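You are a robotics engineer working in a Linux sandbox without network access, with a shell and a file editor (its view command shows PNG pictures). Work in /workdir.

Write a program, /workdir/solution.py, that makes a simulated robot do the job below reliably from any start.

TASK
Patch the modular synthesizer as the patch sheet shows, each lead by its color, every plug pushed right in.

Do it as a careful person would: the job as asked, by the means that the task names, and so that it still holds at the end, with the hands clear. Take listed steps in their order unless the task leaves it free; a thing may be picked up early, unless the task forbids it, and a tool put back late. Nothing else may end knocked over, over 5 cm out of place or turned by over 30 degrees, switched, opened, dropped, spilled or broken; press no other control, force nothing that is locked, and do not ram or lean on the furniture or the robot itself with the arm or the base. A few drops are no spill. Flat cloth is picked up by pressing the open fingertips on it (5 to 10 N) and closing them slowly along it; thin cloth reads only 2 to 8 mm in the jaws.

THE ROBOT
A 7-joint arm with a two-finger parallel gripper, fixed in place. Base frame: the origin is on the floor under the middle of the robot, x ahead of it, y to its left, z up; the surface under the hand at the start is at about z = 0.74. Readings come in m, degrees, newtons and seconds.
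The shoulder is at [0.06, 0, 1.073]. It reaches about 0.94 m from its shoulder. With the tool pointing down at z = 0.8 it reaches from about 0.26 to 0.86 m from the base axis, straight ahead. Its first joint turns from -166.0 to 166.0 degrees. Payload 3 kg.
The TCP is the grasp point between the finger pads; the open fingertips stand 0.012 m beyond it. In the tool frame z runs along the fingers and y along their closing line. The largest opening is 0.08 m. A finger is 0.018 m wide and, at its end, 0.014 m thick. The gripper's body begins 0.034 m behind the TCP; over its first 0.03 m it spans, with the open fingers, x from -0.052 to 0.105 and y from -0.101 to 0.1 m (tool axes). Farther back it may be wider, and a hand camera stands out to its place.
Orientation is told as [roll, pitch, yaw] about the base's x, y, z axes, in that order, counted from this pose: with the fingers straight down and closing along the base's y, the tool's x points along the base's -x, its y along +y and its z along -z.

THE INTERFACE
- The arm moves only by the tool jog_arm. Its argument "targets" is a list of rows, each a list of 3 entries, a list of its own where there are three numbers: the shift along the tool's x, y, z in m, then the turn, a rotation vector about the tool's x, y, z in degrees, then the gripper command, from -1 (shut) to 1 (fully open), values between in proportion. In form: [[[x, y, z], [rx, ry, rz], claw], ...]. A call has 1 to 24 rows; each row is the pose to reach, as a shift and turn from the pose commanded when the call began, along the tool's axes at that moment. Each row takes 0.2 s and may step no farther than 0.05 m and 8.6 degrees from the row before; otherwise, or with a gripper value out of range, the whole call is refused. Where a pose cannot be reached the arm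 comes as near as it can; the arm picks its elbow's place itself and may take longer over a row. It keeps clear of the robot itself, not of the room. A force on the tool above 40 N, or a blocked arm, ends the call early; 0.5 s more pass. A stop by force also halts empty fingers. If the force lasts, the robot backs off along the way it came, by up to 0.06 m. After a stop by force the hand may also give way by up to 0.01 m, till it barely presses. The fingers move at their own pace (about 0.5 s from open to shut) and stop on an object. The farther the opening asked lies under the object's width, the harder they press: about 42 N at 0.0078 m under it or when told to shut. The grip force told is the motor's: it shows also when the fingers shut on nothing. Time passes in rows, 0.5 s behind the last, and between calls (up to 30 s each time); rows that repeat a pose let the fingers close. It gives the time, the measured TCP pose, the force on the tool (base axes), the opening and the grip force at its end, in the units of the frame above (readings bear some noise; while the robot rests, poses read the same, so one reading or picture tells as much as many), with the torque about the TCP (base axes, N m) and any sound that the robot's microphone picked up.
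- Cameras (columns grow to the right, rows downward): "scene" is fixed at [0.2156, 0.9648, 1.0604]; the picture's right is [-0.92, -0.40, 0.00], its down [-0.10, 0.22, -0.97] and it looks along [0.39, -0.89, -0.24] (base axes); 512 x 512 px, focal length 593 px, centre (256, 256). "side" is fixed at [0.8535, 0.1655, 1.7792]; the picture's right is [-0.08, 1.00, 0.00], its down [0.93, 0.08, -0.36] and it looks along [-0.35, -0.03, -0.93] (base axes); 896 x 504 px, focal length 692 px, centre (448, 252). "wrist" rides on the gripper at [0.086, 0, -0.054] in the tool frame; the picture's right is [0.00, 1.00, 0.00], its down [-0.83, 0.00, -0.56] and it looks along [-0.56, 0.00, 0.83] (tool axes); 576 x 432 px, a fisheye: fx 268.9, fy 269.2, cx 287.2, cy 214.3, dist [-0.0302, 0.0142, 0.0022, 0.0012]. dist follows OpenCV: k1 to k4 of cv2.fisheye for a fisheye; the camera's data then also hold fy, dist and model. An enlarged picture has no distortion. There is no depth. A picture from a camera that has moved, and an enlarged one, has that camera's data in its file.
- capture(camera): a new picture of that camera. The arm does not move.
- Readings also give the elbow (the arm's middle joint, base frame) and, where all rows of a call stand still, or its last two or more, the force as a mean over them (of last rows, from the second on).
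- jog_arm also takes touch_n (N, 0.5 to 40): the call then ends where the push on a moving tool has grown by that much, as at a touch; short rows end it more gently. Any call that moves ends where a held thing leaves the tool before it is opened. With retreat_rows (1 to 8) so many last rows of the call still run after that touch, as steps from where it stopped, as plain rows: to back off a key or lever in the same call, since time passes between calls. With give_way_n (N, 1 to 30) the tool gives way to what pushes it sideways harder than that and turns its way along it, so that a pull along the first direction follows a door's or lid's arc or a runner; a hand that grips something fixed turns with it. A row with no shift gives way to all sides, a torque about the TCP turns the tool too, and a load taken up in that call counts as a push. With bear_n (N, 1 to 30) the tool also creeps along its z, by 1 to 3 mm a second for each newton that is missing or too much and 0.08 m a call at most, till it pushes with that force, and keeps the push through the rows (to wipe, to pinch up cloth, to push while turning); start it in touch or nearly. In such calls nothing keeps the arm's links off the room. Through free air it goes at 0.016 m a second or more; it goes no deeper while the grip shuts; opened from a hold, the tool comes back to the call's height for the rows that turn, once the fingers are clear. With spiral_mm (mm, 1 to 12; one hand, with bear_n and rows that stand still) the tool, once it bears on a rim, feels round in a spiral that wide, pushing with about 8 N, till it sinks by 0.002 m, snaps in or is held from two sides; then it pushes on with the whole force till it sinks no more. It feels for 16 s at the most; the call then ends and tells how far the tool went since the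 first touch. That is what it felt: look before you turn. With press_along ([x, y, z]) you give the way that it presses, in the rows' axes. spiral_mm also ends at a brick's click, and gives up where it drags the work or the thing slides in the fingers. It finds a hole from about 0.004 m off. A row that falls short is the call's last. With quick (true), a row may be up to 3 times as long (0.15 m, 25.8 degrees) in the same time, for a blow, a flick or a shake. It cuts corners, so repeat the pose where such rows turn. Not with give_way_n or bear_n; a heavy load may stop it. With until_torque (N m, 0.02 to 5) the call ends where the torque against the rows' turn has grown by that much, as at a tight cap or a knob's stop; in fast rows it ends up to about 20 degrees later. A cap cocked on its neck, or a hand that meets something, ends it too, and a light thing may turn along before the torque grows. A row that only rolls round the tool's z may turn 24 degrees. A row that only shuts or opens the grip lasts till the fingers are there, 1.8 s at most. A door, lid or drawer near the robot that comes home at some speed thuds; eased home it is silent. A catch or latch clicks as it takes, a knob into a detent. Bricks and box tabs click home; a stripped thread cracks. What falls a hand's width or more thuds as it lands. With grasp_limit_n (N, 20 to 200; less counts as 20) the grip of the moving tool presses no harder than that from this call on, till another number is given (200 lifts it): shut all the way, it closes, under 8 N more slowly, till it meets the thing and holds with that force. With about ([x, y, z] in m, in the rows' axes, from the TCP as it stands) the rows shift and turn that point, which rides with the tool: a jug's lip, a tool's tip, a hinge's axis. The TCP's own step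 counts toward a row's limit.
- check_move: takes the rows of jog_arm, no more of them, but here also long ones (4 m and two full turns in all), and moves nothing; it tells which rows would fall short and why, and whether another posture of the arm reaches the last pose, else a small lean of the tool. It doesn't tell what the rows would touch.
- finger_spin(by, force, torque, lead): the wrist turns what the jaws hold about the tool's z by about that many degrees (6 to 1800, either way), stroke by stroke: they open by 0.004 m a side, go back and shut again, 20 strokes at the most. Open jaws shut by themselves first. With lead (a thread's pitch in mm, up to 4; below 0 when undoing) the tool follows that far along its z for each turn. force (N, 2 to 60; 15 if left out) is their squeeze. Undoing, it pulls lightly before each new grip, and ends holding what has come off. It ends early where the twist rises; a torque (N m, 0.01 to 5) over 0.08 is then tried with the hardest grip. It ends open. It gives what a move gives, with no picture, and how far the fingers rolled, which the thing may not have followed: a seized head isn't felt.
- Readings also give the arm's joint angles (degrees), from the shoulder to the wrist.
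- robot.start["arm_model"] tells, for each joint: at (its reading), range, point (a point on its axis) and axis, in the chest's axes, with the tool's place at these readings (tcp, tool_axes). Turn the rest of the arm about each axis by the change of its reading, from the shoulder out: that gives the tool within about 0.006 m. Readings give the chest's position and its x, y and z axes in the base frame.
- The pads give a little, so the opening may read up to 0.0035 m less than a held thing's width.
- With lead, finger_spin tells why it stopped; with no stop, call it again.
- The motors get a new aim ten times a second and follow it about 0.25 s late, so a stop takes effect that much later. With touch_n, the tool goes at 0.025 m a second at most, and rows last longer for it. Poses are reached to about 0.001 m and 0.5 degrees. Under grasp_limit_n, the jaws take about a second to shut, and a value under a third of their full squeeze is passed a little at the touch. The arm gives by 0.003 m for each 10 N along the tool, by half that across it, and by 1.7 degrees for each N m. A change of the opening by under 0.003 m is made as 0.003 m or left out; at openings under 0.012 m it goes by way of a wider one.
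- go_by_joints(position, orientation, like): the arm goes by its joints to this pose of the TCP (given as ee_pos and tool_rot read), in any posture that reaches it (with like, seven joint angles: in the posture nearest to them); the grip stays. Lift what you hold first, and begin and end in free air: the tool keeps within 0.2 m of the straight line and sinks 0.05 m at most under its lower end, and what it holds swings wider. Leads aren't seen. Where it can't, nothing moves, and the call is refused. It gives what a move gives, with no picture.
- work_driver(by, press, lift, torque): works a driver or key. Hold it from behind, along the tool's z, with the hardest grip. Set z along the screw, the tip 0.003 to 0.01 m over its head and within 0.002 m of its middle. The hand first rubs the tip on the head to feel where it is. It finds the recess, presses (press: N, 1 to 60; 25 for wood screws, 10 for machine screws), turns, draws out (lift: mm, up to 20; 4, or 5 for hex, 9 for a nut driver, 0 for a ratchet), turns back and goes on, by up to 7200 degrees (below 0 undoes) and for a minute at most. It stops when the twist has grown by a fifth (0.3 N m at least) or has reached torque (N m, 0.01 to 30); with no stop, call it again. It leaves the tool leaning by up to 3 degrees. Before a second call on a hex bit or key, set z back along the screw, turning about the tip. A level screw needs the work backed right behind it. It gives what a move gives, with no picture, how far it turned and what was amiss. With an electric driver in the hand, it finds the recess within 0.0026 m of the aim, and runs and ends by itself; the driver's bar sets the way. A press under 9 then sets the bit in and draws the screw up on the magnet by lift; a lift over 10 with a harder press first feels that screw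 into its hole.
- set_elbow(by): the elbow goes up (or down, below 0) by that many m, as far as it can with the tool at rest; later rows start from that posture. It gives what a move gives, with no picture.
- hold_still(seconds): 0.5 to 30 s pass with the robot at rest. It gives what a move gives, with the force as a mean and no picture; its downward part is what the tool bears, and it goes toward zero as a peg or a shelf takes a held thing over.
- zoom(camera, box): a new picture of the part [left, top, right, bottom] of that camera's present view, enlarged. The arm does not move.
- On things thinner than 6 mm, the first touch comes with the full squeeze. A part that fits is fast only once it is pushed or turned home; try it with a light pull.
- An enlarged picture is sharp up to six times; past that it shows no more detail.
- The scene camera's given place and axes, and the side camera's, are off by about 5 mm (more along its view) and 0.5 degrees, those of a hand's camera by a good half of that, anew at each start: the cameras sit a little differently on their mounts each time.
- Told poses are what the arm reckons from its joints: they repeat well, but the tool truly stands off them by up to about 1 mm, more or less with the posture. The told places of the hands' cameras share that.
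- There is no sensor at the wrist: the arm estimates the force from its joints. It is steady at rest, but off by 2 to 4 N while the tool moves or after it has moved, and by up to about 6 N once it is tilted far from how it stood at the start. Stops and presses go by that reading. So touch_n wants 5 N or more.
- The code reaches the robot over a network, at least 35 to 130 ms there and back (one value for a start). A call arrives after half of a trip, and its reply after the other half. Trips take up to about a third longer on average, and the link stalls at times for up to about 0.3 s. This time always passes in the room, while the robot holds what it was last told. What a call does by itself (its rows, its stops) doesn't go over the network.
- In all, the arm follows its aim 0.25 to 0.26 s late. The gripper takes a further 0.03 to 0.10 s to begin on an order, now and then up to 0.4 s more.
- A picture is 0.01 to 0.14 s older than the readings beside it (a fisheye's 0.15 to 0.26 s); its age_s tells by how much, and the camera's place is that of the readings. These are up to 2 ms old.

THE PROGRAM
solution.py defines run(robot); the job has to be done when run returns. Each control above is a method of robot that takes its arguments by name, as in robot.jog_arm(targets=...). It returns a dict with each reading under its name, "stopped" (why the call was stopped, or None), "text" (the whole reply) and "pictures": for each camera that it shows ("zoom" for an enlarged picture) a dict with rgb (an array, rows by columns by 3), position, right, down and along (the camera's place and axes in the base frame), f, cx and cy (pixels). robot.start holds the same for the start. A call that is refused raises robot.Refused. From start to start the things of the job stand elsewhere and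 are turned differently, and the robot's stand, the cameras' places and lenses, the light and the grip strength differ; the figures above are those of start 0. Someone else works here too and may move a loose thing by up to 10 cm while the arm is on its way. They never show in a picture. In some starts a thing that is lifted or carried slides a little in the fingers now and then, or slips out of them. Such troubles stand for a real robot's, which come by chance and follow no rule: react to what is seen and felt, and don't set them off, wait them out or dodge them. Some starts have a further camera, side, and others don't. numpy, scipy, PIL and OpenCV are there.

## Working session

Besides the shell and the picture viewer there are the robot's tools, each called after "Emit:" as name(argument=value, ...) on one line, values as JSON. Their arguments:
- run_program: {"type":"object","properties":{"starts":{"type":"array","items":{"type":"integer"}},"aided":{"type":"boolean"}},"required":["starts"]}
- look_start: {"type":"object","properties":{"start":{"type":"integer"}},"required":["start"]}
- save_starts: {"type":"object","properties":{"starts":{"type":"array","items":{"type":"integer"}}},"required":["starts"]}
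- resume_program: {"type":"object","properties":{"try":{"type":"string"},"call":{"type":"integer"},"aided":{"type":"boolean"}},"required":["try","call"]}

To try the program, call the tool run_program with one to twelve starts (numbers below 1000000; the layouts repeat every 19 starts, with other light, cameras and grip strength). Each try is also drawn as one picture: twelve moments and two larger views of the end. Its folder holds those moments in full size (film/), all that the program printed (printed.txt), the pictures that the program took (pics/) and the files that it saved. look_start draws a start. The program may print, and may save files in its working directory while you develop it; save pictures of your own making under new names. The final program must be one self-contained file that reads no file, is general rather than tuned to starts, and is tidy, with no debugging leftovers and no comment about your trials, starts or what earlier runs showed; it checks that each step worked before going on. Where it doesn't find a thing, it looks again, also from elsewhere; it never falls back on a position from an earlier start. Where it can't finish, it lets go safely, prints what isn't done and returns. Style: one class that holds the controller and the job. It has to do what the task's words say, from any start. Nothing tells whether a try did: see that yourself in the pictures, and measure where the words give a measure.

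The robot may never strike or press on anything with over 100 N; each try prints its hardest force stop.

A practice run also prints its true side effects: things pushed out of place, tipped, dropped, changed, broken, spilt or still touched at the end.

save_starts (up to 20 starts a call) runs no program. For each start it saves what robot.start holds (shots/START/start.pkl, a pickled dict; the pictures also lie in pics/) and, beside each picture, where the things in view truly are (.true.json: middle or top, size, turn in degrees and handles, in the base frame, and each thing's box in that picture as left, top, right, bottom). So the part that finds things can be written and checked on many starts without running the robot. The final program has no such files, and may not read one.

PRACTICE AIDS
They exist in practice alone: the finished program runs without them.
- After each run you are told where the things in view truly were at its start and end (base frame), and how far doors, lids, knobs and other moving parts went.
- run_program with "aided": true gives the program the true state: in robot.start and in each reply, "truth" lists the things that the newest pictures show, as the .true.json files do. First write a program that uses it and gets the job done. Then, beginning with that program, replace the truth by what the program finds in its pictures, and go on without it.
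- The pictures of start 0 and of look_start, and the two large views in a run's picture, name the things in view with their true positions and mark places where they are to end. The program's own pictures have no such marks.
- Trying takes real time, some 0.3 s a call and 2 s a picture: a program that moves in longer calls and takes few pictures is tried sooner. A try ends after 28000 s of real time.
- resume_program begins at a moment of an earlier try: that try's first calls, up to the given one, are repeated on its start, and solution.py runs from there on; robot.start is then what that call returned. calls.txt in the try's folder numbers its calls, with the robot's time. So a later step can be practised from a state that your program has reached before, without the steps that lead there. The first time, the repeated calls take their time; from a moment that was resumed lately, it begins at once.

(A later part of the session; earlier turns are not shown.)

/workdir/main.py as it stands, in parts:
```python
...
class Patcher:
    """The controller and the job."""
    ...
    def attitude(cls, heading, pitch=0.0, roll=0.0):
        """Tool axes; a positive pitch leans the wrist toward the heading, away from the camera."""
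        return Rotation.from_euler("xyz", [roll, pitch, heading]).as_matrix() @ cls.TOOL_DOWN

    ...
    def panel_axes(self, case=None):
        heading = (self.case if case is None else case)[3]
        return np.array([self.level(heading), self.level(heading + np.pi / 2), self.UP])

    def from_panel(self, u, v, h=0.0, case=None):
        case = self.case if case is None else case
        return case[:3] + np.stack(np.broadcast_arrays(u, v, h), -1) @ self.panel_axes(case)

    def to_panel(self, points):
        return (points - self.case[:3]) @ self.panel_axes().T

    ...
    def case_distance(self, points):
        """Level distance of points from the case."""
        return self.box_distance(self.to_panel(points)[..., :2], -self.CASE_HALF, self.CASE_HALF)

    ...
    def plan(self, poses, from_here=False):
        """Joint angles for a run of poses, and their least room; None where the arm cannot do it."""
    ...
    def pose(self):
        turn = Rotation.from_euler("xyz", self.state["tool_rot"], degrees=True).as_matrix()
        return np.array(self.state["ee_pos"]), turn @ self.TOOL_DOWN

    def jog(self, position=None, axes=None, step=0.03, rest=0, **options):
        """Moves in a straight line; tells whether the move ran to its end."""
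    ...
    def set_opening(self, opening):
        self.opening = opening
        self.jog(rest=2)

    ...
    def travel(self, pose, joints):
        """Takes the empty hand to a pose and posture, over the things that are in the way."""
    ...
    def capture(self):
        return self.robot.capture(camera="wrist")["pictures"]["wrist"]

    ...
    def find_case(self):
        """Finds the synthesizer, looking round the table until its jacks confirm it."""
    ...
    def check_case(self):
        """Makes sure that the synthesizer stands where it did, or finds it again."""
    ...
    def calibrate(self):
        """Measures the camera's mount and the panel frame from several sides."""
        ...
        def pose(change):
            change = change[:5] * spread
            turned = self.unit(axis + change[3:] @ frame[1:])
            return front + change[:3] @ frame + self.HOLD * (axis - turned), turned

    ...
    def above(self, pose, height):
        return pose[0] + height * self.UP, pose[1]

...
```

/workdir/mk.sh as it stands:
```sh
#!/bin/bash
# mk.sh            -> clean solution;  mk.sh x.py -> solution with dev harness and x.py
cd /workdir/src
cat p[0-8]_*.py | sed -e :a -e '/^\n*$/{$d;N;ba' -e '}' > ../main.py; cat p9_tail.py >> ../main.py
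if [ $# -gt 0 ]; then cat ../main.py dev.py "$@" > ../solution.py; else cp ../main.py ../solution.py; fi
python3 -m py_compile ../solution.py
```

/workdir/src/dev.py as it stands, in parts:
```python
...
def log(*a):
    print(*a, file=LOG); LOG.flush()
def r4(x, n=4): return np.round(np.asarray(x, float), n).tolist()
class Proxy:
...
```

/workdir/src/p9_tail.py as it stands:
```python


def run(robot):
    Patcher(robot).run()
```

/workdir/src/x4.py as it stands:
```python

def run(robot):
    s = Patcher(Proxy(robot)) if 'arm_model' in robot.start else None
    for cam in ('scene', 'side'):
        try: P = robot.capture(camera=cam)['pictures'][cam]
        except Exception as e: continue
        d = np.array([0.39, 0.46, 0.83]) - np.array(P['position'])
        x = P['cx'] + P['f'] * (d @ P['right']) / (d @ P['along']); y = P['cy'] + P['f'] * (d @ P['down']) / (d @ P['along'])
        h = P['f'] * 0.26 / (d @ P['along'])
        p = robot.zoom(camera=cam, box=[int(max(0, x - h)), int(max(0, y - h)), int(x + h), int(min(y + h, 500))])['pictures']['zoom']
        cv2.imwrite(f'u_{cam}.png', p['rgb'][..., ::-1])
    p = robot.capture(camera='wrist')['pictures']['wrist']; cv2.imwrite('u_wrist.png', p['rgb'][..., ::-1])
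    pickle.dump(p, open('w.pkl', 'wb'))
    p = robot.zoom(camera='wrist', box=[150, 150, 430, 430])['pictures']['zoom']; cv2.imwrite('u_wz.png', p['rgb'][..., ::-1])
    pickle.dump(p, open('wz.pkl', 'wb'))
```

View /workdir/view/m.png

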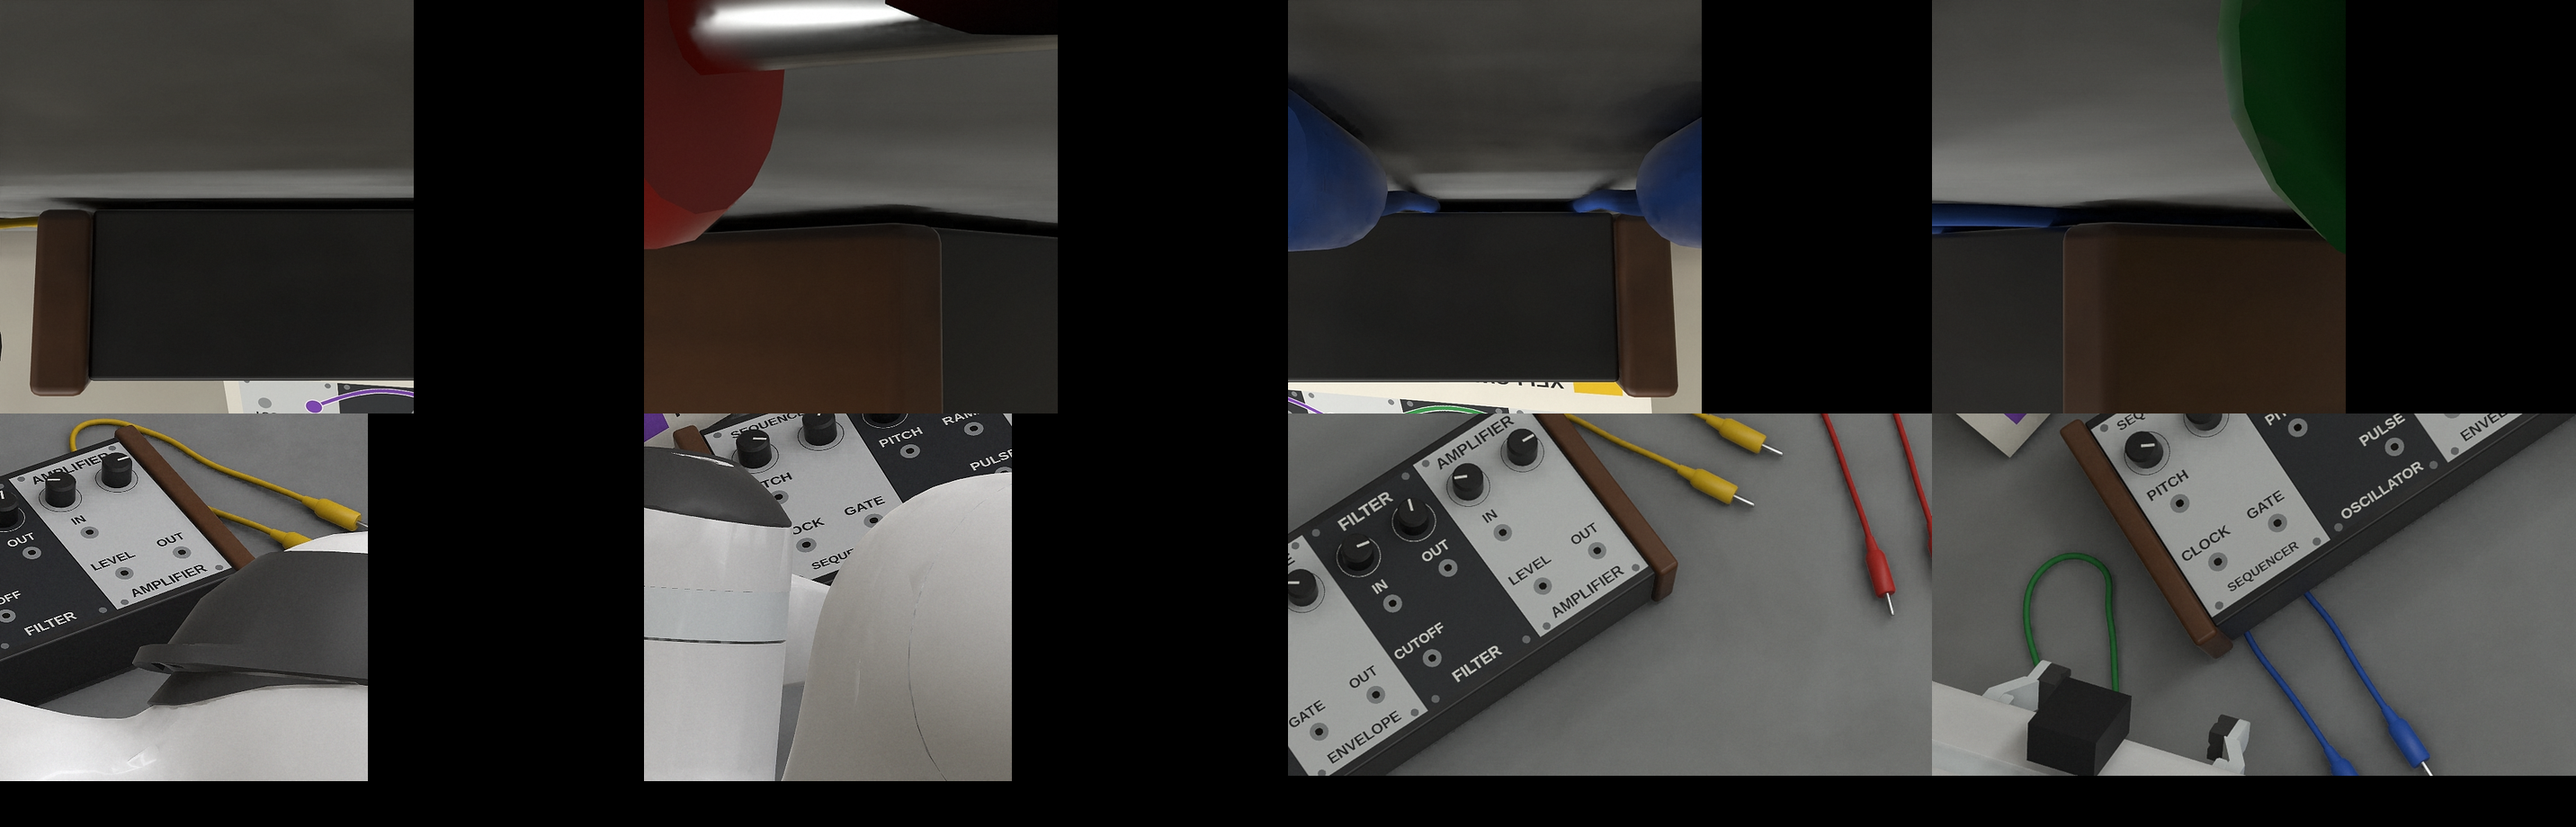

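```bash
cd /workdir; sed -i '/s = Patcher(Proxy/d' src/x4.py; ./mk.sh x4.py; rm view/m.png
```

```text
(no output)
```

Emit:
resume_program(try="017_start12", call=80)

```text
start 12: the program ran to its end; ended at 85 s after 6 calls; force stops 0; side effects: synth tipped; synth blue lead a is still touched; picture: runs/019_start12/film.png
truly, at the start (base frame, m): yellow patch lead middle [0.692, 0.234, 0.743]; yellow patch plug middle [0.59, 0.201, 0.746], turned -62.0 degrees; yellow patch plug middle [0.607, 0.167, 0.746], turned -62.0 degrees; green patch lead middle [0.159, 0.773, 0.743]; green patch plug middle [0.108, 0.678, 0.746], turned -18.0 degrees; green patch plug middle [0.144, 0.666, 0.746], turned -18.0 degrees; red patch lead middle [0.768, 0.196, 0.743]; red patch plug middle [0.669, 0.152, 0.746], turned -55.0 degrees; red patch plug middle [0.692, 0.121, 0.746], turned -56.0 degrees; blue patch lead middle [0.251, 0.508, 0.743]; blue patch plug middle [0.183, 0.424, 0.746], turned -29.0 degrees; blue patch plug middle [0.216, 0.405, 0.746], turned -29.0 degrees; purple patch lead middle [0.687, 0.102, 0.743]; purple patch plug middle [0.604, 0.033, 0.746], turned -40.0 degrees; purple patch plug middle [0.633, 0.009, 0.746], turned -40.0 degrees
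truly, at the end (base frame, m): yellow patch lead middle [0.692, 0.234, 0.743]; yellow patch plug middle [0.59, 0.201, 0.746], turned -62.0 degrees; yellow patch plug middle [0.607, 0.167, 0.746], turned -62.0 degrees; green patch lead middle [0.159, 0.773, 0.743]; green patch plug middle [0.108, 0.678, 0.746], turned -18.0 degrees; green patch plug middle [0.144, 0.666, 0.746], turned -18.0 degrees; red patch lead middle [0.768, 0.196, 0.743]; red patch plug middle [0.669, 0.152, 0.746], turned -55.0 degrees; red patch plug middle [0.692, 0.121, 0.746], turned -56.0 degrees; blue patch lead middle [0.289, 0.53, 0.924]; blue patch plug middle [0.237, 0.489, 1.088], turned -29.0 degrees; blue patch plug middle [0.339, 0.479, 0.761], turned 146.0 degrees; purple patch lead middle [0.687, 0.102, 0.743]; purple patch plug middle [0.604, 0.033, 0.746], turned -40.0 degrees; purple patch plug middle [0.633, 0.009, 0.746], turned -40.0 degrees; modular synthesizer middle [0.458, 0.454, 0.819], turned -46.0 degrees
```

```bash
cd /workdir; d=$(ls -d runs/019*); python3 - $d <<'E'
import cv2,sys,glob,numpy as np
ims=[]
for f in ['u_wz','u_scene']:
    im=cv2.imread(f'{sys.argv[1]}/{f}.png')
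    if im is None: continue
    im=(255*(im/255.)**0.5).astype(np.uint8); ims.append(cv2.resize(im,(int(im.shape[1]*700/im.shape[0]),700)))
cv2.imwrite('view/m.png',np.hstack(ims))
E
```

```text
(no output)
```

View /workdir/view/m.png

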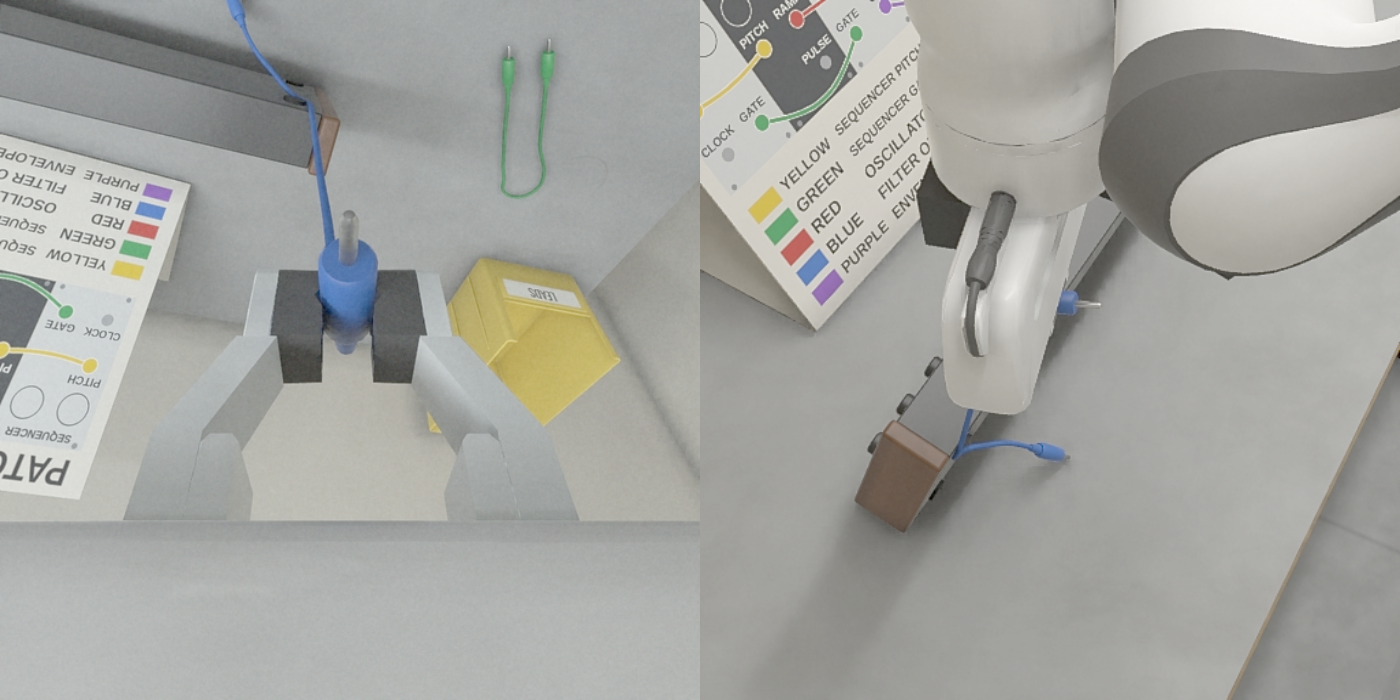

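```bash
cd /workdir; cat > src/x3.py <<'E'

def synth(s):
    s.robot.capture(camera='scene')
    t = [t for t in s.robot.truth if 'synth' in t['name']]
    return t and (np.round(s.to_panel(np.array(t[0]['centre'])) * 1000).astype(int).tolist(), round(t[0]['yaw'] + 90 - np.degrees(s.case[3])), t[0]['tilt'])
def run(robot):
    s = Patcher(Proxy(robot))
    s.find_case(); s.calibrate()
    T = [t for t in robot.start['truth'] + s.robot.truth if 'lead' in t['name']]
    t = min(T, key=lambda t: s.case_distance(np.array(t['centre'])) + 0.3 * max(0, s.to_panel(np.array(t['centre']))[0]))
    side = np.sign(s.to_panel(np.array(t['centre']))[1])
    def note(w): log('UP', w, r4(s.to_panel(s.pose[0]) * 1000, 1), r4(np.array(s.state['wrist_force']) @ s.panel_axes().T, 1), s.state['opening'], s.state['grip_force'], synth(s), s.state['stopped'] and 'ST')
    g = (s.from_panel(-0.02, side * 0.1975, 0.012), s.attitude(s.case[3]))
    course, room = s.plan([s.above(g, 0.05), g])
    s.set_opening(0.024); s.travel(s.above(g, 0.05), course[0])
    s.jog(*s.above(g, 0.01), rest=2); s.jog(*s.above(g, -0.006), step=0.001, rest=2, touch_n=6); note('touch')
    s.set_opening(0.0); note('shut')
    p = s.pose[0]
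    s.jog(p + 0.007 * s.UP, step=0.002, rest=2); note('up')
    s.jog(p + 0.015 * s.UP, step=0.002, rest=2); note('up')
    p = s.pose[0]
    for k in range(1, 4):
        s.jog(s.pose[0] + 0.013 * side * s.panel_axes()[1], step=0.003, rest=2); note('side')
    s.jog(s.pose[0] - 0.016 * s.UP, step=0.002, rest=2, touch_n=18); note('down')
    s.set_opening(0.024); s.jog(s.pose[0] + 0.1 * s.UP); note('off')
E
./mk.sh x3.py
```

```text
(no output)
```

Emit:
run_program(starts=[8,12], aided=true)

```text
start 8: the program ran to its end; ended at 49 s after 47 calls; force stops 1, the hardest at 47 N; side effects: none; picture: runs/020_start8/film.png
truly, at the start (base frame, m): yellow patch lead middle [0.455, 0.323, 0.743]; yellow patch plug middle [0.386, 0.241, 0.746], turned -30.0 degrees; yellow patch plug middle [0.418, 0.222, 0.746], turned -30.0 degrees; green patch lead middle [0.021, 0.753, 0.743]; green patch plug middle [-0.034, 0.66, 0.746], turned -21.0 degrees; green patch plug middle [0.002, 0.646, 0.746], turned -21.0 degrees; red patch lead middle [0.542, 0.142, 0.743]; red patch plug middle [0.445, 0.095, 0.746], turned -54.0 degrees; red patch plug middle [0.467, 0.064, 0.746], turned -54.0 degrees; blue patch lead middle [0.091, 0.626, 0.743]; blue patch plug middle [0.042, 0.529, 0.746], turned -17.0 degrees; blue patch plug middle [0.079, 0.518, 0.746], turned -17.0 degrees; purple patch lead middle [0.723, 0.143, 0.743]; purple patch plug middle [0.617, 0.123, 0.746], turned -69.0 degrees; purple patch plug middle [0.63, 0.088, 0.746], turned -69.0 degrees; modular synthesizer middle [0.376, 0.479, 0.77], turned -42.0 degrees
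truly, at the end (base frame, m): yellow patch lead middle [0.456, 0.323, 0.743]; yellow patch plug middle [0.385, 0.241, 0.746], turned -30.0 degrees; yellow patch plug middle [0.418, 0.223, 0.746], turned -32.0 degrees; green patch lead middle [0.021, 0.753, 0.743]; green patch plug middle [-0.034, 0.66, 0.746], turned -21.0 degrees; green patch plug middle [0.002, 0.646, 0.746], turned -21.0 degrees; red patch lead middle [0.542, 0.142, 0.743]; red patch plug middle [0.445, 0.095, 0.746], turned -54.0 degrees; red patch plug middle [0.467, 0.064, 0.746], turned -54.0 degrees; blue patch lead middle [0.091, 0.626, 0.743]; blue patch plug middle [0.042, 0.529, 0.746], turned -17.0 degrees; blue patch plug middle [0.079, 0.518, 0.746], turned -17.0 degrees; purple patch lead middle [0.723, 0.143, 0.743]; purple patch plug middle [0.617, 0.123, 0.746], turned -69.0 degrees; purple patch plug middle [0.63, 0.088, 0.746], turned -69.0 degrees; modular synthesizer middle [0.382, 0.476, 0.771], turned -41.0 degrees

start 12: the program ran to its end; ended at 48 s after 47 calls; force stops 0; side effects: none; picture: runs/020_start12/film.png
truly, at the start (base frame, m): yellow patch lead middle [0.692, 0.234, 0.743]; yellow patch plug middle [0.59, 0.201, 0.746], turned -62.0 degrees; yellow patch plug middle [0.607, 0.167, 0.746], turned -62.0 degrees; green patch lead middle [0.159, 0.773, 0.743]; green patch plug middle [0.108, 0.678, 0.746], turned -18.0 degrees; green patch plug middle [0.144, 0.666, 0.746], turned -18.0 degrees; red patch lead middle [0.768, 0.196, 0.743]; red patch plug middle [0.669, 0.152, 0.746], turned -55.0 degrees; red patch plug middle [0.692, 0.121, 0.746], turned -56.0 degrees; blue patch lead middle [0.251, 0.508, 0.743]; blue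 patch plug middle [0.183, 0.424, 0.746], turned -29.0 degrees; blue patch plug middle [0.216, 0.405, 0.746], turned -29.0 degrees; purple patch lead middle [0.687, 0.102, 0.743]; purple patch plug middle [0.604, 0.033, 0.746], turned -40.0 degrees; purple patch plug middle [0.633, 0.009, 0.746], turned -40.0 degrees
truly, at the end (base frame, m): yellow patch lead middle [0.692, 0.234, 0.743]; yellow patch plug middle [0.59, 0.201, 0.746], turned -62.0 degrees; yellow patch plug middle [0.607, 0.167, 0.746], turned -62.0 degrees; green patch lead middle [0.159, 0.773, 0.743]; green patch plug middle [0.108, 0.678, 0.746], turned -18.0 degrees; green patch plug middle [0.144, 0.666, 0.746], turned -18.0 degrees; red patch lead middle [0.768, 0.196, 0.743]; red patch plug middle [0.669, 0.152, 0.746], turned -55.0 degrees; red patch plug middle [0.692, 0.121, 0.746], turned -56.0 degrees; blue patch lead middle [0.251, 0.508, 0.743]; blue patch plug middle [0.183, 0.424, 0.746], turned -29.0 degrees; blue patch plug middle [0.216, 0.405, 0.746], turned -29.0 degrees; purple patch lead middle [0.687, 0.102, 0.743]; purple patch plug middle [0.604, 0.033, 0.746], turned -40.0 degrees; purple patch plug middle [0.633, 0.009, 0.746], turned -40.0 degrees; modular synthesizer middle [0.414, 0.428, 0.77], turned -52.0 degrees
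```

```bash
cd /workdir; for n in 8 12; do echo == $n; grep '^UP' runs/020_start$n/log.txt | tr -d "(),'" | cut -c1-120; done
```

```text
== 8
UP touch [-19.3 -197.5 12.7] [-2.3 1.1 4.5] 0.024 0.1 [0 0 -16] 1 0 ST
UP shut [-19.3 -197.4 12.8] [-1.1 1.1 0.6] 0.0138 42.2 [0 0 -16] 0 0 None
UP up [-19.6 -197.2 14.2] [-1.9 2.1 -14.2] 0.0138 41.5 [0 1 -15] 0 0 None
UP up [-18.8 -195.0 32.5] [0.6 5.8 -17.6] 0.0138 41.9 [0 2 -7] 1 3 None
UP side [-18.8 -208.8 33.9] [-2.0 1.2 0.6] 0.0 31.9 [1 -6 -15] 1 0 ST
UP side [-18.7 -221.9 34.3] [-1.3 1.2 0.9] 0.0 32.3 [1 -6 -15] 1 0 None
UP side [-18.2 -235.1 34.2] [-0.1 1.4 1.3] 0.0 31.7 [1 -6 -15] 1 0 None
UP down [-18.5 -235.4 18.4] [0.4 1.0 0.9] 0.0 32.7 [1 -6 -15] 1 0 None
UP off [-18.9 -235.1 118.2] [0.2 0.2 -1.3] 0.024 0.0 [] None
== 12
UP touch [-19.5 198.0 11.5] [-0.5 0.8 2.5] 0.0238 0.0 [0 0 -17] 0 0 ST
UP shut [-19.5 197.5 11.6] [-0.4 -1.1 2.0] 0.0138 40.8 [0 0 -17] 0 0 None
UP up [-20.0 197.3 12.5] [-0.2 -0.9 -13.8] 0.0138 40.9 [0 -1 -16] 0 0 None
UP up [-19.3 194.9 31.3] [0.1 -5.2 -17.1] 0.0138 41.4 [1 -2 -8] 0 3 None
UP side [-19.4 211.4 33.3] [-0.5 0.0 0.0] 0.0 31.8 [0 6 -17] 0 0 ST
UP side [-19.5 224.1 33.1] [0.6 -0.4 0.5] 0.0 31.4 [0 6 -17] 0 0 None
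UP side [-19.3 236.7 33.5] [0.3 -0.6 1.1] 0.0 31.9 [0 6 -17] 0 0 None
UP down [-19.4 237.3 17.6] [1.7 0.6 1.0] 0.0 31.8 [0 6 -17] 0 0 None
UP off [-19.7 237.0 117.5] [-0.3 -0.0 0.0] 0.024 0.1 [0 6 -17] 0 0 None
```

```bash
cd /workdir; cat > src/x3.py <<'E'

def synth(s):
    s.robot.capture(camera='scene')
    t = [t for t in s.robot.truth if 'synth' in t['name']]
    return t and (np.round(s.to_panel(np.array(t[0]['centre'])) * 1000).astype(int).tolist(), round(t[0]['yaw'] + 90 - np.degrees(s.case[3])), t[0]['tilt'])
def run(robot):
    s = Patcher(Proxy(robot))
    s.find_case(); s.calibrate()
    T = [t for t in robot.start['truth'] + s.robot.truth if 'lead' in t['name']]
    t = min(T, key=lambda t: s.case_distance(np.array(t['centre'])) + 0.3 * max(0, s.to_panel(np.array(t['centre']))[0]))
    side = np.sign(s.to_panel(np.array(t['centre']))[1])
    def note(w): log('UP', w, r4(s.to_panel(s.pose[0]) * 1000, 1), r4(np.array(s.state['wrist_force']) @ s.panel_axes().T, 1), s.state['opening'], synth(s), (s.state['stopped'] or '')[:40])
    def path(shifts):
        axes = s.pose[1]
        s.state = s.robot.jog_arm(targets=[[(np.array(d) @ s.panel_axes() @ axes).tolist(), [0, 0, 0], -1] for d in shifts])
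    for kind, way, dv in (('top', 1, 0.012), ('top', -1, 0.012), ('front', 1, 0.008), ('front', -1, 0.008), ('top', 1, 0.005)):
        if kind == 'top':
            g = (s.from_panel(-0.02, side * 0.1975, 0.012), s.attitude(s.case[3]))
            course, room = s.plan([s.above(g, 0.05), g])
            s.set_opening(0.024); s.travel(s.above(g, 0.05), course[0])
            s.jog(*s.above(g, 0.01), rest=2); s.jog(*s.above(g, -0.006), step=0.001, rest=2, touch_n=6)
        else:
            g = (s.from_panel(-0.09, side * 0.1975, -0.012), s.attitude(s.case[3]))
            course, room = s.plan([s.above(g, 0.07), g])
            s.set_opening(0.024); s.travel(s.above(g, 0.07), course[0])
            s.jog(*g, step=0.01, rest=2); s.jog(g[0] + 0.02 * s.panel_axes()[0], step=0.001, rest=2, touch_n=5)
        s.set_opening(0.0); note(kind + ' shut')
        n = int(round(0.042 / dv))
        path([(0, 0, 0.007), (0, 0, 0.014)] + [(0, way * side * 0.042 * k / n, 0.015) for k in range(1, n + 1)] + [(0, way * side * 0.042, 0.015), (0, way * side * 0.042, 0.006), (0, way * side * 0.04, 0.002)])
        note(f'moved {way}')
        s.set_opening(0.024); s.jog(s.pose[0] + 0.1 * s.UP); s.check_case()
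E
./mk.sh x3.py
```

```text
(no output)
```

Emit:
run_program(starts=[12], aided=true)

```text
start 12: the program ran to its end; ended at 132 s after 103 calls; force stops 1, the hardest at 40 N; side effects: none; picture: runs/021_start12/film.png
truly, at the start (base frame, m): yellow patch lead middle [0.692, 0.234, 0.743]; yellow patch plug middle [0.59, 0.201, 0.746], turned -62.0 degrees; yellow patch plug middle [0.607, 0.167, 0.746], turned -62.0 degrees; green patch lead middle [0.159, 0.773, 0.743]; green patch plug middle [0.108, 0.678, 0.746], turned -18.0 degrees; green patch plug middle [0.144, 0.666, 0.746], turned -18.0 degrees; red patch lead middle [0.768, 0.196, 0.743]; red patch plug middle [0.669, 0.152, 0.746], turned -55.0 degrees; red patch plug middle [0.692, 0.121, 0.746], turned -56.0 degrees; blue patch lead middle [0.251, 0.508, 0.743]; blue patch plug middle [0.183, 0.424, 0.746], turned -29.0 degrees; blue patch plug middle [0.216, 0.405, 0.746], turned -29.0 degrees; purple patch lead middle [0.687, 0.102, 0.743]; purple patch plug middle [0.604, 0.033, 0.746], turned -40.0 degrees; purple patch plug middle [0.633, 0.009, 0.746], turned -40.0 degrees
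truly, at the end (base frame, m): yellow patch lead middle [0.692, 0.234, 0.743]; yellow patch plug middle [0.59, 0.201, 0.746], turned -62.0 degrees; yellow patch plug middle [0.607, 0.167, 0.746], turned -62.0 degrees; green patch lead middle [0.159, 0.773, 0.743]; green patch plug middle [0.108, 0.678, 0.746], turned -18.0 degrees; green patch plug middle [0.144, 0.666, 0.746], turned -18.0 degrees; red patch lead middle [0.768, 0.196, 0.743]; red patch plug middle [0.669, 0.152, 0.746], turned -55.0 degrees; red patch plug middle [0.692, 0.121, 0.746], turned -56.0 degrees; blue patch lead middle [0.248, 0.509, 0.743]; blue patch plug middle [0.183, 0.425, 0.746], turned -24.0 degrees; blue patch plug middle [0.216, 0.405, 0.746], turned -29.0 degrees; purple patch lead middle [0.687, 0.102, 0.743]; purple patch plug middle [0.604, 0.033, 0.746], turned -40.0 degrees; purple patch plug middle [0.633, 0.009, 0.746], turned -40.0 degrees; modular synthesizer middle [0.417, 0.418, 0.772], turned -53.0 degrees
```

```bash
cd /workdir; for n in 12; do echo == $n; grep '^UP' runs/021_start$n/log.txt | tr -d "(),'" | cut -c1-140; done
```

```text
== 12
UP top shut [-19.8 197.1 12.2] [-2.0 1.0 3.2] 0.0138 [1 -1 -17] 0 0 
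UP moved 1 [-19.4 228.0 27.5] [-0.5 -1.3 -0.1] 0.0 [0 4 -17] 0 0 stopped in row 6: the held thing left th
UP top shut [-19.3 197.7 12.5] [0.9 1.0 0.1] 0.0138 [1 0 -16] 0 0 
UP moved -1 [-18.8 159.2 27.7] [1.0 -0.3 0.1] 0.0 [0 -11 -15] 0 0 stopped in row 6: the held thing left th
UP front shut [-79.0 197.5 -12.0] [-0.7 0.2 0.5] 0.014 [1 -1 -17] -1 0 
UP moved 1 [-77.1 235.2 -5.2] [-4.5 -10.6 8.8] 0.0139 [-5 34 -18] -3 0 
UP front shut [-78.4 198.0 -12.3] [-1.5 2.5 0.1] 0.014 [1 0 -16] 0 0 
UP moved -1 [-80.1 159.3 -9.7] [-9.9 0.4 6.6] 0.014 [5 -36 -14] 2 1 
UP top shut [-19.5 197.6 12.8] [-1.4 0.5 2.6] 0.0138 [0 -1 -17] 0 1 
UP moved 1 [-19.9 219.7 27.5] [0.0 -0.6 0.2] 0.0 [1 5 -16] -1 0 stopped in row 7: the held thing left th
```

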